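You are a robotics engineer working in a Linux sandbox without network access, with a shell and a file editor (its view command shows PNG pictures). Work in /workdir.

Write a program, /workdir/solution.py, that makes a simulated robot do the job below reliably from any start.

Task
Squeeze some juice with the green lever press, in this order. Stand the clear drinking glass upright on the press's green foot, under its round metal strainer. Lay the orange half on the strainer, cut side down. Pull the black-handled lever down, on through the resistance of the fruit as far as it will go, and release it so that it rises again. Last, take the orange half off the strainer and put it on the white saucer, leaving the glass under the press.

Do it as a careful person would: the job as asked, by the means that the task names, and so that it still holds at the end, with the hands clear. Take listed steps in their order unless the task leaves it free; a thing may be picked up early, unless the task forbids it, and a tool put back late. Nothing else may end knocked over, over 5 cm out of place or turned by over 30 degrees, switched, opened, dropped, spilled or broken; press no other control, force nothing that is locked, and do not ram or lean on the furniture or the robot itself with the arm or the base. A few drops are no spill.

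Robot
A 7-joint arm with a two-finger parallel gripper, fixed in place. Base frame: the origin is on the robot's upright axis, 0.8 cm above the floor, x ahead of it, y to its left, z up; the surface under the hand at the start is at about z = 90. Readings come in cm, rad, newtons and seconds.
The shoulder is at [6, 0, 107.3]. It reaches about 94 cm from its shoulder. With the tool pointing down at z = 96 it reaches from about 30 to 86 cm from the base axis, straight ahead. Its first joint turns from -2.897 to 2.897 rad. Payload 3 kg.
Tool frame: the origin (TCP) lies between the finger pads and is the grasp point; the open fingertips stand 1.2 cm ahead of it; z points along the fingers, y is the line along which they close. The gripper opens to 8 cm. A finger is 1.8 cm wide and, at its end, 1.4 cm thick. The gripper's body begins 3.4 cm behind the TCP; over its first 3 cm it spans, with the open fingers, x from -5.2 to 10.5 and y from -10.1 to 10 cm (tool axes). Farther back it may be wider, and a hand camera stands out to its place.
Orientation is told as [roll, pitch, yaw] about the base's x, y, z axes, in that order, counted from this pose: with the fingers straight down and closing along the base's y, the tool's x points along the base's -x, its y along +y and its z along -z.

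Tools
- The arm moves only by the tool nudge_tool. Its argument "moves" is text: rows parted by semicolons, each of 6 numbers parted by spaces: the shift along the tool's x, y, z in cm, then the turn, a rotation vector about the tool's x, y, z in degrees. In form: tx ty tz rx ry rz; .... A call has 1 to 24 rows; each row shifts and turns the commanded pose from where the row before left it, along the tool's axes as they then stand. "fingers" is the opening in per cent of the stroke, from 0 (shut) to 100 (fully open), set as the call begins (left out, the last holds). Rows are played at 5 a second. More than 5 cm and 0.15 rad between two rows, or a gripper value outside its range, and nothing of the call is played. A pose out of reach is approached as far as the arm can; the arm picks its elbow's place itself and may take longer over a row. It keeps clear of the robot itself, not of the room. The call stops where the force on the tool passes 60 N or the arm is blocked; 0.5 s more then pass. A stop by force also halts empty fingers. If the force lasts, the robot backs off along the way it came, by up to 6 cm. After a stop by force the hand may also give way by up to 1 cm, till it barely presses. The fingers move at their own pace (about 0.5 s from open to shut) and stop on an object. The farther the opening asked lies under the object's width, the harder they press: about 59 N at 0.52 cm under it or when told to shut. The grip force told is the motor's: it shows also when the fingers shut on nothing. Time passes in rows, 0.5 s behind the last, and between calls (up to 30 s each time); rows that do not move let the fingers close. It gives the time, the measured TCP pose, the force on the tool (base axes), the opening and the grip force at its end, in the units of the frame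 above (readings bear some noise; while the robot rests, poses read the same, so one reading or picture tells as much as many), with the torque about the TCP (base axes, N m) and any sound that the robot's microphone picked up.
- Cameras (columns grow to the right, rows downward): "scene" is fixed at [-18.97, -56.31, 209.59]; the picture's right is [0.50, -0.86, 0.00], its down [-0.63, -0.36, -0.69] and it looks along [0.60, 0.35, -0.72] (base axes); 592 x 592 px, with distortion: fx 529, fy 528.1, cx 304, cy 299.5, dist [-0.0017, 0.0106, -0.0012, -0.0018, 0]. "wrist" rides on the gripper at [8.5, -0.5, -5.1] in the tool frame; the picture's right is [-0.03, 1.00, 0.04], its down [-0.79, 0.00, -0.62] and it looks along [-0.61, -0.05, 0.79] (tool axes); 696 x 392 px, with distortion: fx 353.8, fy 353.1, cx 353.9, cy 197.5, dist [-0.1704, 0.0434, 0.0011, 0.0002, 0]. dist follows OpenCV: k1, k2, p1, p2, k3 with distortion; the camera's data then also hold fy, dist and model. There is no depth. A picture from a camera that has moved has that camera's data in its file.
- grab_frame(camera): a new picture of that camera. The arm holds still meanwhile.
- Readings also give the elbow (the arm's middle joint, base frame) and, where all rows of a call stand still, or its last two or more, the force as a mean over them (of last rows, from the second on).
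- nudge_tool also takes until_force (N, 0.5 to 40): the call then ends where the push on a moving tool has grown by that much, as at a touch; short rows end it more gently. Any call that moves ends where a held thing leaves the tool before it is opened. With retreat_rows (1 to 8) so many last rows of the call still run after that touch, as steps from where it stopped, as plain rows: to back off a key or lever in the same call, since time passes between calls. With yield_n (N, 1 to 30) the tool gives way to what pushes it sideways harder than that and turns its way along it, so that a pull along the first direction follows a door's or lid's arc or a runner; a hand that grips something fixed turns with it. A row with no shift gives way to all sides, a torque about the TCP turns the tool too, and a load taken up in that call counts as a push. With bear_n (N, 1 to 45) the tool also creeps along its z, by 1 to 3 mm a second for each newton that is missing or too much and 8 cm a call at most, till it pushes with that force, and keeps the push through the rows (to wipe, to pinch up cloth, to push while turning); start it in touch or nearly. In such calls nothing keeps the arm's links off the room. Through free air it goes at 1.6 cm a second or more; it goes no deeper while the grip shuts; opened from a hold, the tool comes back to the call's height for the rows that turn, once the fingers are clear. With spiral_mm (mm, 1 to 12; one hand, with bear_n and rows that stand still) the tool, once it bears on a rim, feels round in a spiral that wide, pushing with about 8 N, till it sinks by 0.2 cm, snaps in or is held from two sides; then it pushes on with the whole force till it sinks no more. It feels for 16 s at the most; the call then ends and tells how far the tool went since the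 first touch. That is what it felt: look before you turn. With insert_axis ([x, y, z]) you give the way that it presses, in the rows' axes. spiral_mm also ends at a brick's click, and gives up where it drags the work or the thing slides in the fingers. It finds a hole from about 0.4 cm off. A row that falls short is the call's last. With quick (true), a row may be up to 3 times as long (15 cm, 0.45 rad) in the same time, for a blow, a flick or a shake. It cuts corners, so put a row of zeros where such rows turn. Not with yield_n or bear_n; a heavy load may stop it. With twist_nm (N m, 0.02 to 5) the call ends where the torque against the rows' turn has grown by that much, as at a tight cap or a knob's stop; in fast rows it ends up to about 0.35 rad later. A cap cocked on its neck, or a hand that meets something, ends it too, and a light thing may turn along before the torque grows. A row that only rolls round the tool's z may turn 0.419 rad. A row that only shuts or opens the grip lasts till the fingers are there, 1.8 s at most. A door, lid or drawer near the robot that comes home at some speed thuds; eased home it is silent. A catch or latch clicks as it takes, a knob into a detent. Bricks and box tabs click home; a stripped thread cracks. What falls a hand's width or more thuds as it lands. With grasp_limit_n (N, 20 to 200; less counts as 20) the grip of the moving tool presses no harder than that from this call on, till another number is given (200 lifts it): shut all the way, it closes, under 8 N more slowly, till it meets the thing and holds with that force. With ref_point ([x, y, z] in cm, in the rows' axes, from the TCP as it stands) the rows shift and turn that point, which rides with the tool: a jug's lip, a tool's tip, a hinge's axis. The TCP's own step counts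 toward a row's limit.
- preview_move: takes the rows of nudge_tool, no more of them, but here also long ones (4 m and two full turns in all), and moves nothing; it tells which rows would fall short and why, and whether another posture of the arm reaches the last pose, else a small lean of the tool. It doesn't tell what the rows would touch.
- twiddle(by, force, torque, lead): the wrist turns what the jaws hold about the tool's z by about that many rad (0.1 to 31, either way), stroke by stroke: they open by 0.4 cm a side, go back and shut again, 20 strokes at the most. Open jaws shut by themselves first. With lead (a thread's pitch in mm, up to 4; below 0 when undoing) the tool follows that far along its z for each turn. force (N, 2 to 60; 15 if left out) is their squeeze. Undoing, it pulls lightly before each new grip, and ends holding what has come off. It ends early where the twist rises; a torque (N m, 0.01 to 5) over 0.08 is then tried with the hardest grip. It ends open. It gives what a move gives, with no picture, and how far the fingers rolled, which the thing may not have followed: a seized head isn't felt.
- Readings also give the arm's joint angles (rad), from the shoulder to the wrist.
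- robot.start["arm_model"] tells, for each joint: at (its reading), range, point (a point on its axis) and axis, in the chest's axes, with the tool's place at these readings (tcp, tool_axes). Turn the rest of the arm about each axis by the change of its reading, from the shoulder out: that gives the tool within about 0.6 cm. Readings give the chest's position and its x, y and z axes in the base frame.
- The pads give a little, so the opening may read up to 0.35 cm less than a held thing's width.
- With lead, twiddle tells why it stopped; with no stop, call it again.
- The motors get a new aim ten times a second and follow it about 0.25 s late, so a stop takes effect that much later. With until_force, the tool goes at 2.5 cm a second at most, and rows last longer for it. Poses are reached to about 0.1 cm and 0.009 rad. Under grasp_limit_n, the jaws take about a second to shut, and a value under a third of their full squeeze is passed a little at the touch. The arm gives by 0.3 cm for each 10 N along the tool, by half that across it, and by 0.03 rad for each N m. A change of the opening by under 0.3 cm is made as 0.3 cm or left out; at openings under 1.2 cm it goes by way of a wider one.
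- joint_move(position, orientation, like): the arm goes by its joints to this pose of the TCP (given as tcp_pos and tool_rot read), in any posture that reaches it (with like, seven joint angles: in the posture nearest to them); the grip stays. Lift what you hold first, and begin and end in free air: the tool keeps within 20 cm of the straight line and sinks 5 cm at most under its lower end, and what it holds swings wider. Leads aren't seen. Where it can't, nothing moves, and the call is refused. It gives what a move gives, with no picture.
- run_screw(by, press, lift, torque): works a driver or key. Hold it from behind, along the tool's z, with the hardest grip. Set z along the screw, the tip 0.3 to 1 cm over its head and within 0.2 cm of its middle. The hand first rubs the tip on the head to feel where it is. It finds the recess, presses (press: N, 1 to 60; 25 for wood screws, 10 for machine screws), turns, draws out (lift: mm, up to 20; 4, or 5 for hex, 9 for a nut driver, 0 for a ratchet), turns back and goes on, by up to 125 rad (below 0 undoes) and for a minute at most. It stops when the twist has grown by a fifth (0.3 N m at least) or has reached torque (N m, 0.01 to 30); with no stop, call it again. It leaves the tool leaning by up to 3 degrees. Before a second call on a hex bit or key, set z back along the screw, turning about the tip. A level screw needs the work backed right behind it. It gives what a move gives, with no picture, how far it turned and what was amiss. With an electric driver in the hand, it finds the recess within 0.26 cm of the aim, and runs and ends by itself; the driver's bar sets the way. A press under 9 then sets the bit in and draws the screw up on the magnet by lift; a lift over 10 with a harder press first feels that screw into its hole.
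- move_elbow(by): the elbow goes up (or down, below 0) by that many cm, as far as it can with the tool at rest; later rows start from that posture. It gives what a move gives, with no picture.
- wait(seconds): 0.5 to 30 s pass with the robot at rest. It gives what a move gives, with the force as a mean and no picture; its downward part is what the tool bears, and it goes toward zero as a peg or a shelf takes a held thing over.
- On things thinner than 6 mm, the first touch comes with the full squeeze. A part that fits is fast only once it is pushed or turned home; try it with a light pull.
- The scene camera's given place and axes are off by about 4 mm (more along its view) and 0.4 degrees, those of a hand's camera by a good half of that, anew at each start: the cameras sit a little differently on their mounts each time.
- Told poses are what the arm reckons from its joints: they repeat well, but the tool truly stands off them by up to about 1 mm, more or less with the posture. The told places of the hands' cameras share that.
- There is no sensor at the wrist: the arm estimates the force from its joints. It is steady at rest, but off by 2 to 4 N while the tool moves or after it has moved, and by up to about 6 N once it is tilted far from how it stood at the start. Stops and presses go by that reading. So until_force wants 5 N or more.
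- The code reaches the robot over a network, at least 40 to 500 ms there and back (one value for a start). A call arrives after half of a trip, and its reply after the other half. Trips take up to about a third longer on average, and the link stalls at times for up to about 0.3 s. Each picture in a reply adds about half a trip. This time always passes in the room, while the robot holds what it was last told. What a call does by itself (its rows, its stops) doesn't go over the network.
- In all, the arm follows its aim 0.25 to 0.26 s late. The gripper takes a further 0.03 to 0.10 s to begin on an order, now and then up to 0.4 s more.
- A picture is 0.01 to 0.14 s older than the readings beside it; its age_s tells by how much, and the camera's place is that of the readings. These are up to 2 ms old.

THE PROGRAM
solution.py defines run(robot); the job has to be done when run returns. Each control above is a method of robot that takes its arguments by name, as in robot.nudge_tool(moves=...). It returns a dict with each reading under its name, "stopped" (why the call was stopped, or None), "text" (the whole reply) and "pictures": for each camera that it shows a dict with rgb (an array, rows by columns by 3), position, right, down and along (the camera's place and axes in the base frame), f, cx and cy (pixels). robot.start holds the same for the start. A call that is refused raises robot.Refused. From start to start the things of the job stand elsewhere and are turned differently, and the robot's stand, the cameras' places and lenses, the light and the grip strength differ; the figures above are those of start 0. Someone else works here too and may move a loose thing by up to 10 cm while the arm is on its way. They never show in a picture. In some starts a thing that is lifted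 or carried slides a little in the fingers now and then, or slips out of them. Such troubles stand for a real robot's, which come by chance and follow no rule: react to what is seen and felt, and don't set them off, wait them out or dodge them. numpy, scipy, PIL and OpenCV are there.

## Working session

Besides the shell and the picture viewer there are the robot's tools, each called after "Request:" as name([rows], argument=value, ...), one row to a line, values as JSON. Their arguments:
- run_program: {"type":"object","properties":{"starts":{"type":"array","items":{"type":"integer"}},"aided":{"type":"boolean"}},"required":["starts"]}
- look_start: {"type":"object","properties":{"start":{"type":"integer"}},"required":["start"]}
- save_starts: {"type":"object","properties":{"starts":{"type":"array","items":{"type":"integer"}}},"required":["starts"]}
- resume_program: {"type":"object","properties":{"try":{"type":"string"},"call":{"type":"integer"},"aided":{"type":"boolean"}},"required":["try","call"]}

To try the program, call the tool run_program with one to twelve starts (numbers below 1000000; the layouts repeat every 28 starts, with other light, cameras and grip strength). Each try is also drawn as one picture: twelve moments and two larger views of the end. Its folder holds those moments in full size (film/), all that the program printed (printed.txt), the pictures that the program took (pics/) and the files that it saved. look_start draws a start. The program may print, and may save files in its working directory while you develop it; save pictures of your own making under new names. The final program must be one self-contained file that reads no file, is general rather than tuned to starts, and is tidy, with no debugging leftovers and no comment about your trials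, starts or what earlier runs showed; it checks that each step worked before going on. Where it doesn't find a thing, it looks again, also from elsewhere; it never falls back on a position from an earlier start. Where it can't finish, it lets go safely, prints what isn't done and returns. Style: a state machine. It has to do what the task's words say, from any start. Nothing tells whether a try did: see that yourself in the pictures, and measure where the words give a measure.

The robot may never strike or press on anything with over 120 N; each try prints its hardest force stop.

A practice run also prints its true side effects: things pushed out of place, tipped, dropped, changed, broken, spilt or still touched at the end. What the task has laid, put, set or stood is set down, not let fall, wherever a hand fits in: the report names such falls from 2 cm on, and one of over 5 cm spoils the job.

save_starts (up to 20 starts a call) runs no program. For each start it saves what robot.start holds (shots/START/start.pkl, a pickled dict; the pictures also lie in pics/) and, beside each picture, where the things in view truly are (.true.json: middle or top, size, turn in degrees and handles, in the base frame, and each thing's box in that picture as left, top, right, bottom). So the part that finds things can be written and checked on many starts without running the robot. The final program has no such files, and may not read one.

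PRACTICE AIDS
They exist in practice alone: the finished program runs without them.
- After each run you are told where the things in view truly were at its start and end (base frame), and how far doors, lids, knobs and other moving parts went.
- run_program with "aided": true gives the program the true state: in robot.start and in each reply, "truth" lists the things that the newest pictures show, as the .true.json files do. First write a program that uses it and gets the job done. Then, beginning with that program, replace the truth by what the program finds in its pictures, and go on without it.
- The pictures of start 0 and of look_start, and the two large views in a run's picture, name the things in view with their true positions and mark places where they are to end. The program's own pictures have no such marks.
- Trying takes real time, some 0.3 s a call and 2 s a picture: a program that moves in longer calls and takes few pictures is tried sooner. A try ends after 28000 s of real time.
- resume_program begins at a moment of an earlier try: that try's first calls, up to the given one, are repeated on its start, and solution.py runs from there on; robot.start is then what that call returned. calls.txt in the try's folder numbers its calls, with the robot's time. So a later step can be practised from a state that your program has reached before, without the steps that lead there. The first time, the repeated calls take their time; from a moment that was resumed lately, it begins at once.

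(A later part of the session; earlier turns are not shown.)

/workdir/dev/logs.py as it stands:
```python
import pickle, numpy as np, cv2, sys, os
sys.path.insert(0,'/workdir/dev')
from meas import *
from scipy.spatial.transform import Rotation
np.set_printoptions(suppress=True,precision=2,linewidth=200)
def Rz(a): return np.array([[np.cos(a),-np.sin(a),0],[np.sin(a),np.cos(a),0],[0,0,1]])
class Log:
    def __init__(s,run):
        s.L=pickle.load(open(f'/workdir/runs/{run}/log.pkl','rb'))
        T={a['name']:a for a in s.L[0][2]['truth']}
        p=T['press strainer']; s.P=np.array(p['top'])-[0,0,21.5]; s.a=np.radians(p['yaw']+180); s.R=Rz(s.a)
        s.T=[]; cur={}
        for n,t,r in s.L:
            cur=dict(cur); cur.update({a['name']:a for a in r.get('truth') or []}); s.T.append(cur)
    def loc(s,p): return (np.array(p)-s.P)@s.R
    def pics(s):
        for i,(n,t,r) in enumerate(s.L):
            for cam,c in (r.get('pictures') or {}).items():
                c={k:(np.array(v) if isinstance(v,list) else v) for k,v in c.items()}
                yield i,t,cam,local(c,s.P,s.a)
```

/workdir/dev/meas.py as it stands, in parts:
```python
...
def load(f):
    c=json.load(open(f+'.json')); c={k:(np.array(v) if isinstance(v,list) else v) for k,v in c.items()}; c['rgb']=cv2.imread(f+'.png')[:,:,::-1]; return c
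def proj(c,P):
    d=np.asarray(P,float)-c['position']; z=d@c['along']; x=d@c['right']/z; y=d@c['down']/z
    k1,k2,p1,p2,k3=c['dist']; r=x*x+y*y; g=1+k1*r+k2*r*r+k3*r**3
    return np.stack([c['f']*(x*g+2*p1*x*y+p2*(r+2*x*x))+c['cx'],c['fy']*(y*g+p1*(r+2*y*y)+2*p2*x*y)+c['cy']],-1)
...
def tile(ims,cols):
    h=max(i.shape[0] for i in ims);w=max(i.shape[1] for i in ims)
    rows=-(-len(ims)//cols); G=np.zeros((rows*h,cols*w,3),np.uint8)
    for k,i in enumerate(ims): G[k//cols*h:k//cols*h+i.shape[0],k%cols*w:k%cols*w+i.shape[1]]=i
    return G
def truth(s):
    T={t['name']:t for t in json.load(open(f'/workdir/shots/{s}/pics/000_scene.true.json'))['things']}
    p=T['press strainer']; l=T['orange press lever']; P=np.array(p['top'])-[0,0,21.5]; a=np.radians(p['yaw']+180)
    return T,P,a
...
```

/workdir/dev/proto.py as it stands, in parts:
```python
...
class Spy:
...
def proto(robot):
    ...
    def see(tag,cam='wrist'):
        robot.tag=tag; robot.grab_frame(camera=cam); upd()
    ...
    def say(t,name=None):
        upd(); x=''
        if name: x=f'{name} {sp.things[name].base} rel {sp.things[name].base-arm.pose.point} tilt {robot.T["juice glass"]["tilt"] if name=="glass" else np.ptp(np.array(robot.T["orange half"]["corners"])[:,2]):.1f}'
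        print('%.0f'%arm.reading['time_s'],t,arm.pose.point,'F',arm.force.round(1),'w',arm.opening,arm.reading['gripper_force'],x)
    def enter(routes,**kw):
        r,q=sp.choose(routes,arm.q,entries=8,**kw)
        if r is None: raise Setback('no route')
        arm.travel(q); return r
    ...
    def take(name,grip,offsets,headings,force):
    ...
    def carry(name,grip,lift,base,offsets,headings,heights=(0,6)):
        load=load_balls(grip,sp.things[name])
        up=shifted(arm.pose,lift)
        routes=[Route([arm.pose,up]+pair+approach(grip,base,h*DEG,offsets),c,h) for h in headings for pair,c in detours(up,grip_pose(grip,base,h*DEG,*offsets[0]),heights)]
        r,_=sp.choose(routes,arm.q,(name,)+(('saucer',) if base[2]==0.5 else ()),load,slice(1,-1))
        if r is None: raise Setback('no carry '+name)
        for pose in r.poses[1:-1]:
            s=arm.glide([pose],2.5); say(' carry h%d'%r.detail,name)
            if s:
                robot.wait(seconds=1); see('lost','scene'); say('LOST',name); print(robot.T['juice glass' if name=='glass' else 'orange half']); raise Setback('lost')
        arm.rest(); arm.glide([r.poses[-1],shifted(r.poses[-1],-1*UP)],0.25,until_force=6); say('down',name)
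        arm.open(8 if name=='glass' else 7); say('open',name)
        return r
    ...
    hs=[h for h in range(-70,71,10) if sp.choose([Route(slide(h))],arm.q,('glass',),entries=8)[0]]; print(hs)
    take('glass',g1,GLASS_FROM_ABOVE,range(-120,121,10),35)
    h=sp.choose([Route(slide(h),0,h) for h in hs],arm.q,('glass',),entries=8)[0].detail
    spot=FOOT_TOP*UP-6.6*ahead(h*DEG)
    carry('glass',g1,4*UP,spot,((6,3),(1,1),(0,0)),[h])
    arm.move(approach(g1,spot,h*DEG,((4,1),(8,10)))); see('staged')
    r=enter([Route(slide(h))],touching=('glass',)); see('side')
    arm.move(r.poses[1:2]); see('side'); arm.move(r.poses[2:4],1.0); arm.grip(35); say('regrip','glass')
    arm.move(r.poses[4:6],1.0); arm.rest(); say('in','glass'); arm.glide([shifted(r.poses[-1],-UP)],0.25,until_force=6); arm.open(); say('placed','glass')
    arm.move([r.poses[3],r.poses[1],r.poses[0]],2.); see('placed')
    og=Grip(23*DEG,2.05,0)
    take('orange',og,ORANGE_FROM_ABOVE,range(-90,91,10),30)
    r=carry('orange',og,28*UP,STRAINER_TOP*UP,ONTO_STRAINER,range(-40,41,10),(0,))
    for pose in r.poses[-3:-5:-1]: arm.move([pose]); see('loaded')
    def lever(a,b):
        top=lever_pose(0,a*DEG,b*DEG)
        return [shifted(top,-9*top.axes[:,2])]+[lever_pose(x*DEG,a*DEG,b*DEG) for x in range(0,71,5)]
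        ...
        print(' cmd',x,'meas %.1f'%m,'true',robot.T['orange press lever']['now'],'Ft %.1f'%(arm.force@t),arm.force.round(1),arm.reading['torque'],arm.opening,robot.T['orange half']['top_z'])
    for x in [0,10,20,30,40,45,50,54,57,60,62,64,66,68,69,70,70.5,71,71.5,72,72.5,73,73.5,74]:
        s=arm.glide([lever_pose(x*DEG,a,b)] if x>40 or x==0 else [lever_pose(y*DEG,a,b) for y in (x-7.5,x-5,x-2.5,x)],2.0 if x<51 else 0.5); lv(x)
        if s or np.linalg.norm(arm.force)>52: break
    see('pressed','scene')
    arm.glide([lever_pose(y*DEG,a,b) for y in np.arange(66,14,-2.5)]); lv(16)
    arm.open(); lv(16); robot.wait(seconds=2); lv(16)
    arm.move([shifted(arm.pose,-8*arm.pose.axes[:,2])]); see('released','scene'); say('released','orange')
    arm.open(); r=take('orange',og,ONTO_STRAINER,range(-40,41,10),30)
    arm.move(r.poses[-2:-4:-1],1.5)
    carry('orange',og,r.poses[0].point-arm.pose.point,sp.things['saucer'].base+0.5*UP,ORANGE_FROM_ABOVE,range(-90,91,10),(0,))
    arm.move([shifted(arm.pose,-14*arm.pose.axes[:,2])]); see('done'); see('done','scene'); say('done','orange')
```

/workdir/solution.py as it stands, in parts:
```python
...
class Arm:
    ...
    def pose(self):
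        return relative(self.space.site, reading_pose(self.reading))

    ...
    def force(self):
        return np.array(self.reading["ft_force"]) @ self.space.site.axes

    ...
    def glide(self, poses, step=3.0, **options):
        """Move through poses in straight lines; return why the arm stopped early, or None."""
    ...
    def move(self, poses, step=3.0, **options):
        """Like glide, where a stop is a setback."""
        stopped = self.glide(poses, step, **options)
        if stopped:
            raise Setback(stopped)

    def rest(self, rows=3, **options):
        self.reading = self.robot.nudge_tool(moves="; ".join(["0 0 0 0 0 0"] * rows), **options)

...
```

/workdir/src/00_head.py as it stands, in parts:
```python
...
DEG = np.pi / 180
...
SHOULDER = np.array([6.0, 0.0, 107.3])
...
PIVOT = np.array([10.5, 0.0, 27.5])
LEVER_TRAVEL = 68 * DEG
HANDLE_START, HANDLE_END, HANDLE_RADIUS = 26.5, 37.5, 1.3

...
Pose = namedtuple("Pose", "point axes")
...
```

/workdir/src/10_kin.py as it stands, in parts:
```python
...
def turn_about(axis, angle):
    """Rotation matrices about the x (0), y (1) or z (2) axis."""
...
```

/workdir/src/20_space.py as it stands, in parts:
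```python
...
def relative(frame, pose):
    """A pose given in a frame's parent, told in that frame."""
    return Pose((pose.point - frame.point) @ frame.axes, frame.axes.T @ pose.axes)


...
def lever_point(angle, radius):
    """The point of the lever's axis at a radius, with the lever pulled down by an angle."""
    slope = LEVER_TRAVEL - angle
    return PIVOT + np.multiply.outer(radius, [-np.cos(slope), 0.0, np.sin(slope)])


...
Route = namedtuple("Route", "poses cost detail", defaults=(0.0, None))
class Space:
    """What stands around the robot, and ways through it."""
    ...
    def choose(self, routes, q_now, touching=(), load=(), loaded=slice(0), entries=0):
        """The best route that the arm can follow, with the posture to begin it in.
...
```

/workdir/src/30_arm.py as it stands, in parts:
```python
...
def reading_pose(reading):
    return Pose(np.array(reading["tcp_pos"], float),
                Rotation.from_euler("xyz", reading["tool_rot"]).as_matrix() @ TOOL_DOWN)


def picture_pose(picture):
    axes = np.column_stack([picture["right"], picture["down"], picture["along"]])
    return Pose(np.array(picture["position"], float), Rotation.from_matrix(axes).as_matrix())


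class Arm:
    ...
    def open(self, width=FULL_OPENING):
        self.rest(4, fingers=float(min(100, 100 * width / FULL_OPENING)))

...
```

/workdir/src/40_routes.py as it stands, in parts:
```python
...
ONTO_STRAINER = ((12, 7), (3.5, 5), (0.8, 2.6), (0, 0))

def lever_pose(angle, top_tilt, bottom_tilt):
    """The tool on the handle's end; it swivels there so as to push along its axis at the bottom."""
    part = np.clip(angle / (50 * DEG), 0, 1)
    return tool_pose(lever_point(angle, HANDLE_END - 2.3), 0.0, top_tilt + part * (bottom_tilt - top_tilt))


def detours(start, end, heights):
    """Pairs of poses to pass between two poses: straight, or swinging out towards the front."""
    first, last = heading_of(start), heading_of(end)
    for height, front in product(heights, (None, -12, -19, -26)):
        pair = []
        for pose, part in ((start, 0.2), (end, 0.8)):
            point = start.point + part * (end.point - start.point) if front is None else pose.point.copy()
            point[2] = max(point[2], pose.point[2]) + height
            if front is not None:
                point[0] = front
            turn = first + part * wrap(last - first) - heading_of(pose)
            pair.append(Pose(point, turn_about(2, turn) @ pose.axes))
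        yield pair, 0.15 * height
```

View /workdir/v/a.png

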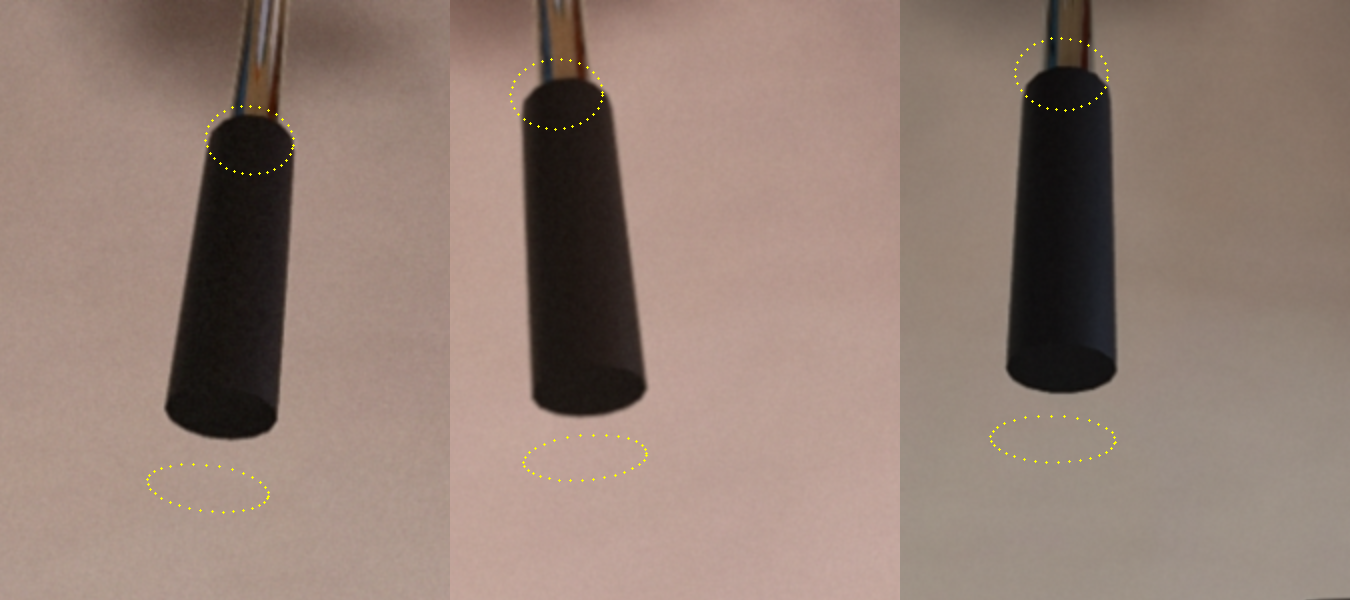

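```bash
cd /workdir && cat > /tmp/a.py <<'EOF'
import sys,glob; sys.path.insert(0,'/workdir/dev')
from logs import *
for run in sorted(os.listdir('runs')):
    if not os.path.exists(f'runs/{run}/log.pkl'): continue
    try: g=Log(run)
    except Exception as e: print(run,e); continue
    d={}
    for n,t,r in g.L:
        if 'gripper_force' in r and r['gripper_force']>d.get(t,(0,0))[0]: d[t]=(r['gripper_force'],r['gripper_width'])
    print(run,{k:v for k,v in d.items() if v[0]>5})
EOF
python3 /tmp/a.py
cat > dev/levertest.py <<'EOF'
import sys,pickle,time,json
sys.path.insert(0,'/workdir/dev')
import meas
exec(''.join(open(f'/workdir/src/{f}.py').read() for f in ('00_head','10_kin','20_space','30_arm','40_routes')))
np.set_printoptions(suppress=True,precision=2,linewidth=200)
def hook_pose(angle,top,bottom,flip,back=0):
    slope=LEVER_TRAVEL-angle
    along=np.array([-np.cos(slope),0,np.sin(slope)]); pull=np.array([-np.sin(slope),0,-np.cos(slope)])
    roll=top+np.clip(angle/(55*DEG),0,1)*(bottom-top)
    z=np.cos(roll)*pull+np.sin(roll)*np.array([0,1,0]); x=flip*along
    return Pose(lever_point(angle,34)+(1.85-back)*z,np.column_stack([x,np.cross(z,x),z]))
for s in map(int,sys.argv[1:]):
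    T,P,a=meas.truth(s); st=pickle.load(open(f'/workdir/shots/{s}/start.pkl','rb'))
    sp=Space(st['arm_model']['range'],relative(reading_pose(st),picture_pose(st['pictures']['wrist'])))
    sp.site=Pose(P,turn_about(2,a)); q=np.array(st['joint angles'])
    out=[]
    for top in (60,75,90,105,120,135):
        o=''
        for side in (1,-1):
            for flip in (1,-1):
                r,_=sp.choose([Route([hook_pose(0,side*top*DEG,side*b*DEG,flip,10)]+[hook_pose(x*DEG,side*top*DEG,side*b*DEG,flip) for x in range(0,73,6)],b*.05,b) for b in (0,15,30)],q,('lever',),entries=8)
                o+='.' if r is None else str(r.detail//15)
        out.append(f'{top}:{o}')
    print(s,((SHOULDER-P)@sp.site.axes).round(0),*out)
EOF
python3 dev/levertest.py $(seq 0 27)
```

```text
004_start10 2
005_start9 2
006_start9 2
008_start22 {'take glass': (29.2, 7.38), 'side': (28.8, 7.41), 'take orange': (26.9, 6.03), 'handle': (47.7, 2.48), 'lever': (48.7, 2.48), 'pressed': (48.1, 2.48)}
009_start0 {'take glass': (35.9, 6.38), 'take orange': (25.9, 3.3)}
009_start1 {'take glass': (32.1, 6.5)}
009_start10 {'take glass': (38.4, 6.44), 'side': (38.4, 6.5), 'take orange': (27.1, 5.94), 'handle': (38.0, 2.49), 'lever': (38.6, 2.46), 'pressed': (38.0, 2.49)}
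009_start11 {'take glass': (35.3, 7.12), 'side': (35.2, 7.12), 'take orange': (24.9, 6.0)}
009_start12 {'take glass': (31.0, 6.66)}
009_start15 {'take glass': (35.3, 6.63), 'take orange': (26.3, 6.01), 'handle': (58.0, 2.5), 'lever': (58.6, 2.5), 'pressed': (58.2, 2.5)}
009_start18 {'take glass': (31.1, 6.7), 'side': (34.2, 6.73), 'take orange': (27.9, 5.88), 'handle': (51.3, 2.48), 'lever': (51.6, 2.48), 'pressed': (51.7, 2.48)}
009_start2 {'take glass': (22.3, 7.03), 'side': (22.5, 7.04), 'take orange': (20.6, 6.2), 'handle': (22.1, 2.5), 'lever': (22.4, 2.5), 'pressed': (22.6, 0.14)}
009_start3 {'take glass': (34.3, 6.63), 'side': (34.3, 6.63), 'take orange': (27.0, 6.01), 'handle': (57.1, 2.48), 'lever': (57.5, 2.48), 'pressed': (57.2, 2.48)}
009_start5 {'take glass': (32.8, 6.59), 'side': (33.2, 6.57), 'take orange': (27.6, 5.93), 'handle': (54.0, 2.49), 'lever': (54.8, 2.48), 'pressed': (54.3, 2.48)}
009_start6 {'take glass': (25.0, 6.62), 'side': (25.6, 6.66), 'take orange': (23.5, 6.12), 'handle': (25.1, 2.48), 'lever': (25.7, 0.14), 'pressed': (25.3, 0.14)}
009_start8 {'take glass': (35.3, 7.27), 'side': (35.2, 7.25), 'take orange': (25.2, 6.03), 'handle': (35.4, 2.48), 'lever': (35.5, 2.48), 'pressed': (35.0, 0.14)}
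0 [-51.  10.  18.] 60:.... 75:.... 90:00.. 105:00.. 120:0000 135:0000
1 [-53. -22.  18.] 60:.... 75:00.. 90:00.. 105:00.. 120:00.. 135:00..
2 [-54.   3.  17.] 60:.... 75:.... 90:00.. 105:00.. 120:000. 135:000.
3 [-57. -18.  18.] 60:.... 75:00.. 90:00.. 105:00.. 120:00.. 135:00..
4 [-55. -12.  17.] 60:.... 75:00.. 90:00.. 105:00.. 120:00.. 135:00..
5 [-53. -11.  17.] 60:.... 75:00.. 90:00.. 105:00.. 120:000. 135:00..
6 [-57.   3.  18.] 60:.... 75:.... 90:00.. 105:00.. 120:000. 135:000.
7 [-61.  -3.  18.] 60:.... 75:.... 90:00.. 105:00.. 120:000. 135:000.
8 [-49. -30.  16.] 60:00.. 75:00.. 90:00.. 105:00.. 120:00.. 135:00..
9 [-60. -10.  18.] 60:.... 75:.... 90:00.. 105:00.. 120:000. 135:000.
10 [-57.  -8.  16.] 60:.... 75:.... 90:00.. 105:00.. 120:000. 135:000.
11 [-65.  27.  16.] 60:.... 75:.... 90:.... 105:.... 120:..0. 135:..0.
12 [-47. -33.  16.] 60:00.. 75:00.. 90:00.. 105:00.. 120:00.. 135:0...
13 [-55. -19.  17.] 60:.... 75:00.. 90:00.. 105:00.. 120:001. 135:000.
14 [-56. -11.  17.] 60:.... 75:00.. 90:00.. 105:00.. 120:00.. 135:00..
15 [-56. -10.  17.] 60:.... 75:00.. 90:00.. 105:00.. 120:00.. 135:00..
16 [-55.   9.  18.] 60:.... 75:.... 90:00.. 105:00.. 120:000. 135:000.
17 [-61. -13.  18.] 60:.... 75:.... 90:00.. 105:00.. 120:00.. 135:00..
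18 [-48. -44.  18.] 60:00.. 75:00.. 90:00.. 105:00.. 120:00.. 135:....
19 [-51. -28.  18.] 60:00.. 75:00.. 90:00.. 105:00.. 120:002. 135:002.
20 [-57.  -0.  17.] 60:.... 75:.... 90:00.. 105:00.. 120:000. 135:000.
21 [-55.  -6.  17.] 60:.... 75:00.. 90:00.. 105:00.. 120:000. 135:000.
22 [-61. -13.  18.] 60:.... 75:.... 90:00.. 105:00.. 120:00.. 135:00..
23 [-54. -14.  17.] 60:.... 75:00.. 90:00.. 105:00.. 120:00.. 135:00..
24 [-57.   7.  17.] 60:.... 75:.... 90:00.. 105:00.. 120:0000 135:0000
25 [-52.  42.  17.] 60:.... 75:.... 90:.... 105:.... 120:..00 135:..0.
26 [-55. -17.  16.] 60:.... 75:00.. 90:00.. 105:00.. 120:001. 135:000.
27 [-46. -42.  18.] 60:00.. 75:00.. 90:00.. 105:00.. 120:00.. 135:....
```

```bash
cd /workdir && python3 - <<'EOF'
import re
s=open('src/00_head.py').read()
s=s.replace("HANDLE_START, HANDLE_END, HANDLE_RADIUS = 26.5, 37.5, 1.3","HANDLE_START, HANDLE_END, HANDLE_RADIUS = 27.2, 36.5, 1.25")
open('src/00_head.py','w').write(s)
s=open('src/40_routes.py').read()
a=s.index('def lever_pose'); b=s.index('def detours')
s=s[:a]+'''Hook = namedtuple("Hook", "top_roll facing")


def hook_pose(hook, angle, back=0.0):
    """The tool with the handle between its palm and its pads, at an angle of the lever.

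    The hand rolls round the handle on the way: a finger draws it from the side at the top, and the
    palm bears on it from above at the bottom, so the pull never depends on friction.
    """
    outward = lever_point(angle, 1.0) - PIVOT
    side = np.array([0.0, 1.0, 0.0])
    roll = hook.top_roll * np.clip(1 - angle / (55 * DEG), 0, 1)
    x, z = hook.facing * outward, np.cos(roll) * np.cross(outward, side) + np.sin(roll) * side
    return Pose(lever_point(angle, HOOK_RADIUS) + (HOOK_DEPTH - back) * z, np.column_stack([x, np.cross(z, x), z]))


'''+s[b:]
s=s.replace('Hook = namedtuple("Hook", "top_roll facing")','Hook = namedtuple("Hook", "top_roll facing")\nHOOK_RADIUS, HOOK_DEPTH = 33.8, 1.85')
open('src/40_routes.py','w').write(s)
p=open('dev/proto.py').read()
p=p.replace("arm.open(8 if name=='glass' else 7)","arm.open()")
a=p.index("    def lever(a,b):"); b=p.index("    arm.open(); r=take('orange',og,ONTO_STRAINER")
p=p[:a]+'''    hooks=[Hook(side*top*DEG,f) for side in (1,-1) for top in (85,95,105,120,135) for f in (1,-1)]
    r=enter([Route([hook_pose(k,0,9)]+[hook_pose(k,x*DEG) for x in range(0,73,6)],0.1*abs(k.top_roll)/DEG,k) for k in hooks],touching=('lever',)); see('handle')
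    k=r.detail; print('lever',k.top_roll/DEG,k.facing)
    arm.move([hook_pose(k,0,1.5)],2.); see('handle'); arm.rest(); s=arm.glide([hook_pose(k,0,-1.0)],0.25,until_force=6)
    print('touch',relative(hook_pose(k,0),arm.pose).point,s); arm.move([hook_pose(k,0)]); arm.rest(6,fingers=16,grasp_limit_n=200); see('lever','scene'); see('lever')
    def lv(x):
        arm.rest(); d=arm.pose.point-HOOK_DEPTH*arm.pose.axes[:,2]-PIVOT; m=68-np.degrees(np.arctan2(d[2],-d[0])); t=np.cross([0,-1,0],d)/np.linalg.norm(d)
        now=robot.T['orange press lever']['now']
        print(' cmd',x,'meas %.1f'%m,'true',now,'Ft %.1f'%(arm.force@t),(arm.force@arm.pose.axes).round(1),arm.reading['torque'],arm.opening,arm.reading['gripper_force'],'in hand',((lever_point(now*DEG,HOOK_RADIUS)-arm.pose.point)@arm.pose.axes),robot.T['orange half']['top_z'])
    for x in [0,10,20,30,40,50,55,60,62,63,64,65,66,67,68,69,70,70.5,71,71.5,72,72.5,73,73.5,74]:
        s=arm.glide([hook_pose(k,x*DEG)] if x>50 or x==0 else [hook_pose(k,y*DEG) for y in (x-7.5,x-5,x-2.5,x)],2.0 if x<56 else 0.5); lv(x)
        if x>=62: see('pressed','scene')
        if s and 'left the tool' not in s or np.linalg.norm(arm.force)>54: break
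    robot.wait(seconds=3); lv(x); see('pressed','scene'); see('pressed')
    for x in (60,50,40,30,20,10,0):
        s=arm.glide([hook_pose(k,y*DEG) for y in (x+7.5,x+5,x+2.5,x) if y<66]); lv(x)
    arm.open(); lv(0)
    arm.move([hook_pose(k,0,9)]); see('released','scene'); say('released','orange')
'''+p[b:]
open('dev/proto.py','w').write(p)
EOF
cat src/{00_head,10_kin,20_space,30_arm,40_routes}.py dev/proto.py > solution.py
python3 - <<'EOF'
exec(open('/workdir/solution.py').read())
print(hook_pose(Hook(90*DEG,1),0),hook_pose(Hook(90*DEG,1),68*DEG))
EOF
```

```text
Pose(point=array([-2.16170286,  1.85      , 58.83881428]), axes=array([[-3.74606593e-01,  9.27183855e-01, -5.67736370e-17],
       [ 0.00000000e+00,  6.12323400e-17,  1.00000000e+00],
       [ 9.27183855e-01,  3.74606593e-01, -2.29380383e-17]])) Pose(point=array([-23.3 ,   0.  ,  25.65]), axes=array([[-1.,  0.,  0.],
       [ 0.,  1.,  0.],
       [ 0.,  0., -1.]]))
```

Request:
run_program(starts=[2,6,10,11], aided=true)

```text
start 2: the program ran to its end; ended at 210 s after 184 calls; force stops 0; side effects: none; picture: runs/010_start2/film.png
truly, at the start (base frame, cm): juice glass middle [55.0, 28.2, 95.6], turned -79.0 degrees; foot of the orange press top [41.6, 40.6, 91.8], turned -128.0 degrees; orange half middle [14.0, 36.6, 91.8]; press strainer top [41.6, 40.6, 111.9], turned -128.0 degrees; orange press lever middle [43.9, 43.5, 131.9], turned to -0.0 degrees (shut 0.0, open 68.0); saucer middle [38.4, 62.9, 91.4], turned 152.0 degrees; carbonator clamp lever middle [73.9, 20.2, 125.5], turned to 0.0 degrees (shut 0.0, open 60.0); table water bottle middle [71.6, -12.2, 100.4], turned -40.0 degrees; gas cylinder valve middle [85.4, 20.2, 122.0], turned to 0.0 degrees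 (shut 0.0, open 90.0); farm milk bottle middle [85.6, -15.0, 98.9], turned -38.0 degrees
truly, at the end (base frame, cm): juice glass middle [41.8, 40.2, 97.0], turned -12.0 degrees; orange half middle [37.6, 63.1, 92.2]; press strainer top [41.6, 40.6, 111.9], turned -128.0 degrees; orange press lever middle [43.9, 43.5, 131.9], turned to -0.0 degrees (shut 0.0, open 68.0); saucer middle [37.7, 63.1, 91.3], turned 155.0 degrees; nut mill run key middle [10.3, 59.8, 105.4], slid to -0.0 (shut 0.0, open 0.4); nut butter mill power switch middle [-2.0, 68.4, 96.2], turned to -25.0 degrees (shut -25.0, open 25.0)
truly, parts that move: orange press lever turns from 0 (shut) to 68 (open) degrees: -0 at the start, -0 to 66.8 on the way, -0 at the end; carbonator clamp lever turns from 0 (shut) to 60 (open) degrees: 0 at the start, 0 to 0 on the way, 0 at the end; gas cylinder valve turns from 0 (shut) to 90 (open) degrees: 0 at the start, 0 to 0 on the way, 0 at the end; gas key slides from 0 (shut) to 4 (open) mm: -0 at the start, -0 to -0 on the way, -0 at the end; nut mill run key slides from 0 (shut) to 4 (open) mm: -0 at the start, -0 to -0 on the way, -0 at the end; top label drawer slides from 0 (shut) to 400 (open) mm: 0 at the start, 0 to 0 on the way, 0 at the end; nut butter mill power switch turns from -25 (shut) to 25 (open) degrees: -25 at the start, -25 to -25 on the way, -25 at the end; nut hopper lid turns from 0 (shut) to 100 (open) degrees: -0 at the start, -0 to -0 on the way, -0 at the end

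start 6: the program ran to its end; ended at 218 s after 171 calls; force stops 0; side effects: none; picture: runs/010_start6/film.png
truly, at the start (base frame, cm): juice glass middle [44.4, 8.4, 94.7], turned -24.0 degrees; foot of the orange press top [53.3, 32.7, 91.2], turned -142.0 degrees; orange half middle [23.7, 36.3, 91.2]; press strainer top [53.3, 32.7, 111.3], turned -142.0 degrees; orange press lever middle [56.2, 35.0, 131.4], turned to -0.0 degrees (shut 0.0, open 68.0); saucer middle [33.9, 22.3, 90.8], turned 32.0 degrees; carbonator clamp lever middle [79.9, 5.3, 125.0], turned to 0.0 degrees (shut 0.0, open 60.0); gas cylinder valve middle [91.0, 2.6, 121.5], turned to 0.0 degrees (shut 0.0, open 90.0); gas key middle [78.1, 12.1, 100.8], slid to -0.0 (shut 0.0, open 0.4)
truly, at the end (base frame, cm): juice glass middle [53.4, 32.1, 96.1], turned -44.0 degrees; foot of the orange press top [53.3, 32.7, 91.2], turned -142.0 degrees; orange half middle [33.9, 22.4, 91.6]; press strainer top [53.3, 32.7, 111.3], turned -142.0 degrees; orange press lever middle [56.2, 35.0, 131.4], turned to -0.0 degrees (shut 0.0, open 68.0); saucer middle [33.8, 22.4, 90.8], turned 32.0 degrees; nut mill run key middle [27.4, 58.8, 104.8], slid to -0.0 (shut 0.0, open 0.4); top label drawer middle [49.0, 23.0, 72.7], slid to 0.0 (shut 0.0, open 40.0)
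truly, parts that move: orange press lever turns from 0 (shut) to 68 (open) degrees: -0 at the start, -0 to 65.6 on the way, -0 at the end; carbonator clamp lever turns from 0 (shut) to 60 (open) degrees: 0 at the start, 0 to 0 on the way, 0 at the end; gas cylinder valve turns from 0 (shut) to 90 (open) degrees: 0 at the start, 0 to 0 on the way, 0 at the end; gas key slides from 0 (shut) to 4 (open) mm: -0 at the start, -0 to -0 on the way, -0 at the end; nut mill run key slides from 0 (shut) to 4 (open) mm: -0 at the start, -0 to -0 on the way, -0 at the end; nut butter mill power switch turns from -25 (shut) to 25 (open) degrees: -25 at the start, -25 to -25 on the way, -25 at the end; top label drawer slides from 0 (shut) to 400 (open) mm: 0 at the start, 0 to 0 on the way, 0 at the end; nut hopper lid turns from 0 (shut) to 100 (open) degrees: -0 at the start, -0 to -0 on the way, -0 at the end

start 10: the program crashed; ended at 105 s after 68 calls; force stops 0; side effects: orange press lever was not taken as far as it goes; picture: runs/010_start10/film.png
truly, at the start (base frame, cm): juice glass middle [45.1, -12.2, 95.7], turned 49.0 degrees; foot of the orange press top [63.1, 7.7, 92.4], turned -180.0 degrees; orange half middle [41.7, 26.7, 92.4]; press strainer top [63.1, 7.7, 112.5], turned -180.0 degrees; orange press lever middle [66.8, 7.7, 132.6], turned to -0.0 degrees (shut 0.0, open 68.0); saucer middle [62.5, 24.2, 92.0], turned 62.0 degrees; carbonator clamp lever middle [67.2, -30.3, 126.1], turned to 0.0 degrees (shut 0.0, open 60.0)
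truly, at the end (base frame, cm): juice glass middle [62.8, 7.1, 97.1], turned 39.0 degrees; foot of the orange press top [63.1, 7.7, 92.4], turned -180.0 degrees; orange half middle [63.0, 7.7, 113.9]; press strainer top [63.1, 7.7, 112.5], turned -180.0 degrees; orange press lever middle [66.8, 7.7, 132.6], turned to -0.0 degrees (shut 0.0, open 68.0); saucer middle [62.5, 24.2, 92.0], turned 62.0 degrees
truly, parts that move: orange press lever turns from 0 (shut) to 68 (open) degrees: -0 at the start, -0 to -0 on the way, -0 at the end; carbonator clamp lever turns from 0 (shut) to 60 (open) degrees: 0 at the start, 0 to 0 on the way, 0 at the end; gas key slides from 0 (shut) to 4 (open) mm: -0 at the start, -0 to -0 on the way, -0 at the end; nut mill run key slides from 0 (shut) to 4 (open) mm: -0 at the start, -0 to -0 on the way, -0 at the end; gas cylinder valve turns from 0 (shut) to 90 (open) degrees: 0 at the start, 0 to 0 on the way, 0 at the end; top label drawer slides from 0 (shut) to 400 (open) mm: 0 at the start, 0 to 0 on the way, 0 at the end; nut butter mill power switch turns from -25 (shut) to 25 (open) degrees: -25 at the start, -25 to -25 on the way, -25 at the end
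Traceback (most recent call last):
  File "solution.py", line 570, in run
    try: proto(robot)
         ~~~~~^^^^^^^
  File "solution.py", line 643, in proto
    r=enter([Route([hook_pose(k,0,9)]+[hook_pose(k,x*DEG) for x in range(0,73,6)],0.1*abs(k.top_roll)/DEG,k) for k in hooks],touching=('lever',)); see('handle')
  File "solution.py", line 594, in enter
    arm.travel(q); return r
    ~~~~~~~~~~^^^
  File "solution.py", line 460, in travel
    self.reading = self.robot.joint_move(
                   ~~~~~~~~~~~~~~~~~~~~~^
  File "solution.py", line 563, in f
    r=getattr(s.r,n)(**kw); s.note(r,n); return r
Refused: it found no way there; nothing moved

start 11: the program ran to its end; ended at 212 s after 167 calls; force stops 0; side effects: none; picture: runs/010_start11/film.png
truly, at the start (base frame, cm): juice glass middle [63.1, 41.4, 95.5], turned 38.0 degrees; foot of the orange press top [32.3, 65.1, 92.2], turned -89.0 degrees; orange half middle [12.2, 43.9, 92.2]; press strainer top [32.3, 65.1, 112.3], turned -89.0 degrees; orange press lever middle [32.2, 68.7, 132.4], turned to -0.0 degrees (shut 0.0, open 68.0); saucer middle [13.1, 70.7, 91.8], turned -83.0 degrees
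truly, at the end (base frame, cm): juice glass middle [32.6, 64.7, 96.9], turned 77.0 degrees; foot of the orange press top [32.3, 65.1, 92.2], turned -89.0 degrees; orange half middle [13.0, 70.7, 92.6]; press strainer top [32.3, 65.1, 112.3], turned -89.0 degrees; orange press lever middle [32.2, 68.7, 132.4], turned to -0.0 degrees (shut 0.0, open 68.0); saucer middle [13.0, 70.7, 91.8], turned -83.0 degrees; top label drawer middle [37.5, 55.8, 73.7], slid to 0.0 (shut 0.0, open 40.0); nut butter jar lid middle [-20.4, 40.5, 99.4], turned 43.0 degrees; nut butter jar middle [-20.4, 40.5, 95.3], turned 43.0 degrees
truly, parts that move: orange press lever turns from 0 (shut) to 68 (open) degrees: -0 at the start, -0 to 65.6 on the way, -0 at the end; nut mill run key slides from 0 (shut) to 4 (open) mm: -0 at the start, -0 to -0 on the way, -0 at the end; carbonator clamp lever turns from 0 (shut) to 60 (open) degrees: 0 at the start, 0 to 0 on the way, 0 at the end; gas key slides from 0 (shut) to 4 (open) mm: -0 at the start, -0 to -0 on the way, -0 at the end; gas cylinder valve turns from 0 (shut) to 90 (open) degrees: 0 at the start, 0 to 0 on the way, 0 at the end; top label drawer slides from 0 (shut) to 400 (open) mm: 0 at the start, 0 to 0 on the way, 0 at the end; nut butter mill power switch turns from -25 (shut) to 25 (open) degrees: -25 at the start, -25 to -25 on the way, -25 at the end; nut hopper lid turns from 0 (shut) to 100 (open) degrees: -0 at the start, -0 to -0 on the way, -0 at the end
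```

```bash
cd /workdir && for r in 010_start6 010_start11; do echo == $r; sed -n '/^lever/,$p' runs/$r/out.txt | grep -v 'cmd \(55\|63\|65\|67\|70.5\|71.5\|72.5\) ' | grep -v carry | sed 's/  */ /g' | cut -c1-150; done; python3 - <<'EOF'
import sys; sys.path.insert(0,'/workdir/dev')
from logs import *
ims=[]
for run in ('010_start2','010_start6','010_start11'):
    g=Log(run); row=[]
    for i,t,cam,c in g.pics():
        if t in('pressed','released') and cam=='scene':
            u=proj(c,[0,0,14]).astype(int); im=np.ascontiguousarray(c['rgb'][:,:,::-1])[u[1]-60:u[1]+50,u[0]-35:u[0]+35]; im=cv2.resize(im,None,fx=1.7,fy=1.7)
            cv2.putText(im,str(g.T[i]['orange press lever']['now']),(2,12),0,0.45,(0,255,255)); row.append(im)
    ims.append(tile(row,15))
cv2.imwrite('v/a.png',tile(ims,1))
EOF
```

```text
== 010_start6
lever 85.0 1
touch [-0. 0.07 0.32] stopped in row 10: the force on the tool changed by as much as was asked; the commanded pose now lies on the row's line, as far 
 cmd 0 meas 0.1 true -0.0 Ft 1.7 [ 0.9 -1.4 2.6] [0.18, 0.14, -0.21] 1.3 0.1 in hand [-0.01 0.06 -1.87] 114.9
 cmd 10 meas 9.5 true 8.3 Ft -15.4 [-1.1 13.6 -7.6] [0.07, 0.22, 0.19] 1.55 6.3 in hand [ 0.07 0.75 -1.8 ] 114.9
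 cmd 20 meas 19.3 true 18.3 Ft -16.7 [ -0.2 10.3 -14.3] [-0.05, 0.02, 0.08] 1.48 4.0 in hand [ 0.04 0.74 -1.79] 114.9
 cmd 30 meas 29.2 true 28.5 Ft -19.8 [ -2.9 6.3 -20.5] [0.01, 0.31, 0.14] 1.4 2.3 in hand [ 0.02 0.66 -1.83] 114.9
 cmd 40 meas 39.0 true 38.2 Ft -20.7 [ -2.9 -0.5 -22.9] [-0.16, 0.42, -0.05] 1.37 1.0 in hand [-0.03 0.64 -2.11] 114.9
 cmd 50 meas 48.8 true 48.2 Ft -21.3 [ -1.5 -13.2 -23.6] [0.01, 0.69, 0.04] 1.3 0.1 in hand [-0.06 0.61 -2.12] 114.9
 cmd 60 meas 58.6 true 58.1 Ft -22.0 [ -0.7 -9.5 -22.1] [-0.15, 0.44, -0.03] 1.3 0.0 in hand [-0.08 0.28 -2.11] 114.9
 cmd 62 meas 60.6 true 60.1 Ft -22.1 [ -4.9 -9.3 -22.1] [-0.29, 0.62, -0.01] 1.3 0.3 in hand [-0.07 0.29 -2.11] 114.9
 cmd 64 meas 62.2 true 61.7 Ft -27.8 [ -2.1 -10. -27.9] [0.04, 0.86, -0.05] 1.3 0.0 in hand [-0.05 0.29 -2.11] 114.9
 cmd 66 meas 63.5 true 63.1 Ft -35.8 [ -2.7 -9.3 -35.9] [-0.15, 0.89, 0.05] 1.3 0.1 in hand [-0.06 0.29 -2.08] 114.7
 cmd 68 meas 64.8 true 64.5 Ft -45.5 [ -4.1 -9.1 -45.6] [-0.4, 1.01, 0.16] 1.3 0.0 in hand [-0.01 0.28 -2.05] 114.4
 SOUND heard thud
 cmd 69 meas 65.4 true 65.0 Ft -50.3 [ -4.9 -10.1 -50.4] [-0.34, 1.04, 0.26] 1.3 0.1 in hand [-0.02 0.29 -2.05] 114.3
 cmd 70 meas 66.0 true 65.6 Ft -56.4 [ -6.5 -8.1 -56.4] [-0.53, 1.17, 0.12] 1.3 0.0 in hand [-0. 0.27 -2.06] 114.2
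 cmd 70 meas 66.0 true 65.6 Ft -56.4 [ -6.6 -8.1 -56.4] [-0.53, 1.17, 0.1] 1.3 0.0 in hand [-0. 0.27 -2.06] 114.2
 cmd 60 meas 58.4 true 58.0 Ft -21.6 [ -3.2 -9.6 -21.7] [-0.26, 0.62, -0.04] 1.3 0.0 in hand [-0.08 0.27 -2.11] 114.9
 cmd 50 meas 48.6 true 48.2 Ft -18.6 [ -0.7 0. -18.7] [-0.31, 0.32, -0.3] 1.3 0.1 in hand [-0.08 0.12 -2.08] 114.9
 cmd 40 meas 38.8 true 38.3 Ft -17.7 [ 1.4 6.5 -16.6] [-0.5, -0.05, -0.17] 1.3 0.0 in hand [-0.18 0.11 -2.09] 114.9
 cmd 30 meas 29.1 true 28.3 Ft -16.2 [ 2. 8.2 -14.2] [-0.39, 0.15, -0.05] 1.3 0.0 in hand [-0.15 0.43 -2.09] 114.9
 cmd 20 meas 19.2 true 18.1 Ft -14.4 [ 1.5 11.7 -8.4] [-0.3, -0.14, -0.01] 1.48 4.4 in hand [-0.15 0.63 -2.14] 114.9
 cmd 10 meas 9.4 true 8.2 Ft -11.0 [-0.8 11.3 -1.2] [-0.19, 0.11, -0.03] 1.58 6.4 in hand [-0.11 0.69 -2.06] 114.9
 cmd 0 meas 0.0 true -0.0 Ft 2.4 [-0.5 -2.2 2. ] [0.14, 0.15, -0.06] 1.3 0.0 in hand [-0.12 -0.01 -1.94] 114.9
 cmd 0 meas 0.0 true -0.0 Ft 2.4 [-0.3 -2.2 1.9] [0.12, 0.17, -0.07] 7.99 0.1 in hand [-0.12 -0.01 -1.94] 114.9
182 released [-1.66 -7.13 59.22] F [-0.1 2.8 -1.9] w 7.99 0.1 orange [ 0. 0. 21.5] rel [ 1.66 7.13 -37.72] tilt 0.0
199 gripped h0 [ 0.02 0.01 23.57] F [-0.9 1.1 -0.6] w 6.12 22.4 orange [ 0. 0. 21.7] rel [-0.02 -0.01 -1.87] tilt 0.0
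214 down [-21.62 3.76 2.43] F [-0.7 -0.4 2.3] w 6.08 22.5 orange [-21.63 3.83 0.6 ] rel [-0.01 0.07 -1.83] tilt 0.1
216 open [-21.62 3.78 2.61] F [-0.4 0.1 2.9] w 7.88 0.0 orange [-21.63 3.83 0.4 ] rel [-0.01 0.05 -2.21] tilt 0.1
218 done [-25.22 7.87 15.49] F [-0.1 -0.4 -4. ] w 7.99 0.0 orange [-21.63 3.83 0.4 ] rel [ 3.59 -4.05 -15.09] tilt 0.1
== 010_start11
lever -135.0 1
touch [-0.02 0.04 0.27] stopped in row 10: the force on the tool changed by as much as was asked; the commanded pose now lies on the row's line, as fa
 cmd 0 meas -0.0 true -0.0 Ft 3.5 [ 1.7 0.9 -4. ] [0.2, 0.13, 0.05] 1.32 0.1 in hand [-0.03 0.02 -1.85] 115.9
 cmd 10 meas 9.7 true 8.5 Ft -8.4 [ 0.4 -6.6 6.2] [0.09, 0.21, -0.07] 1.4 3.8 in hand [-0.06 -0.74 -1.83] 115.9
 cmd 20 meas 19.6 true 18.2 Ft -9.5 [ 1.4 -9.6 0.8] [0.03, 0.17, 0.26] 1.48 6.0 in hand [-0.06 -0.82 -1.87] 115.9
 cmd 30 meas 29.3 true 28.2 Ft -11.3 [ 1.5 -9.3 -6.5] [-0.01, 0.32, 0.25] 1.48 5.4 in hand [-0.07 -0.72 -1.94] 115.9
 cmd 40 meas 39.3 true 38.2 Ft -12.4 [-1.2 -8. -9.5] [-0.15, 0.0, 0.03] 1.48 5.6 in hand [-0.11 -0.6 -2.22] 115.9
 cmd 50 meas 48.9 true 48.1 Ft -15.9 [ 4.2 3. -17.1] [0.07, -0.11, 0.12] 1.4 2.4 in hand [-0.04 -0.53 -2.19] 115.9
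 cmd 60 meas 58.7 true 58.2 Ft -18.8 [ 0.7 8.1 -18.9] [-0.05, -0.36, -0.05] 1.32 0.0 in hand [ 0.11 -0.43 -2.13] 115.9
 cmd 62 meas 60.6 true 60.1 Ft -19.2 [ 5. 8.7 -19.3] [0.17, -0.28, -0.03] 1.32 0.0 in hand [ 0.12 -0.42 -2.16] 115.9
 cmd 64 meas 62.2 true 61.7 Ft -24.4 [ 2.7 7.5 -24.5] [-0.03, -0.33, -0.07] 1.32 0.0 in hand [ 0.12 -0.4 -2.15] 115.8
 cmd 66 meas 63.5 true 63.1 Ft -31.3 [ 3.8 8.7 -31.6] [-0.04, -0.45, -0.06] 1.32 0.1 in hand [ 0.13 -0.4 -2.11] 115.6
 cmd 68 meas 64.8 true 64.4 Ft -42.6 [ 4. 7. -43.] [-0.24, -0.16, -0.01] 1.32 0.0 in hand [ 0.15 -0.4 -2.11] 115.4
 SOUND heard thud
 cmd 69 meas 65.5 true 65.0 Ft -49.2 [ 4. 5. -49.7] [-0.29, -0.27, -0.11] 1.32 0.2 in hand [ 0.18 -0.38 -2.13] 115.3
 cmd 70 meas 66.0 true 65.5 Ft -54.3 [ 5.2 5.8 -54.9] [-0.32, -0.22, 0.09] 1.32 0.0 in hand [ 0.14 -0.4 -2.13] 115.2
 cmd 70 meas 66.0 true 65.6 Ft -54.3 [ 5.2 5.9 -54.9] [-0.3, -0.24, 0.07] 1.32 0.1 in hand [ 0.16 -0.4 -2.07] 115.2
 cmd 60 meas 58.4 true 57.9 Ft -15.4 [ 3.9 7.7 -15.6] [0.07, -0.32, 0.04] 1.32 0.0 in hand [ 0.11 -0.37 -2.15] 115.8
 cmd 50 meas 48.8 true 48.2 Ft -11.9 [ -3.7 -4.4 -11.2] [-0.28, 0.04, 0.14] 1.32 0.1 in hand [ 0.05 -0.2 -2.18] 115.8
 cmd 40 meas 39.1 true 38.0 Ft -9.1 [ 0.7 -6.3 -6.7] [-0.08, 0.01, 0.13] 1.44 4.5 in hand [-0.17 -0.59 -2.22] 115.8
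 cmd 30 meas 29.2 true 27.9 Ft -8.2 [ 1. -8.9 -1. ] [-0.14, -0.02, 0.12] 1.52 6.4 in hand [-0.12 -0.66 -2.25] 115.8
 cmd 20 meas 19.5 true 18.3 Ft -6.1 [ 1.6 -6.6 5.6] [-0.04, 0.1, 0.21] 1.48 6.4 in hand [-0.21 -0.66 -2.2 ] 115.8
 cmd 10 meas 9.5 true 8.3 Ft -5.2 [ 2.1 -3.6 5.4] [-0.01, 0.27, 0.11] 1.4 3.9 in hand [-0.17 -0.76 -1.83] 115.8
 cmd 0 meas -0.2 true -0.0 Ft 6.2 [ 3. 2.1 -6.6] [0.18, 0.26, 0.21] 1.32 0.1 in hand [-0.15 0.11 -1.92] 115.8
 cmd 0 meas -0.2 true -0.0 Ft 6.2 [ 2.9 2.2 -6.5] [0.18, 0.22, 0.21] 8.0 0.0 in hand [-0.15 0.13 -1.92] 115.8
177 released [-6.78 5.09 57.15] F [-4.3 1. 0.5] w 8.0 0.1 orange [-0.1 0. 21.5] rel [ 6.68 -5.09 -35.65] tilt 0.1
192 gripped h0 [-0.09 0.03 23.6 ] F [-2.3 0.2 0.9] w 6.0 25.2 orange [-0.1 0. 21.7] rel [-0.01 -0.03 -1.9 ] tilt 0.2
208 down [ 5.95 19.14 2.5 ] F [-1.7 0.5 1.3] w 6.0 24.7 orange [ 5.94 19.2 0.6 ] rel [-0.02 0.06 -1.9 ] tilt 0.2
210 open [ 5.97 19.14 2.67] F [-1.8 0.5 2.7] w 7.96 0.1 orange [ 5.94 19.2 0.4 ] rel [-0.04 0.06 -2.27] tilt 0.2
211 done [ 0.45 19.07 15.38] F [-0.7 1.4 -0.1] w 8.0 0.1 orange [ 5.94 19.2 0.4 ] rel [ 5.48 0.13 -14.98] tilt 0.1
```

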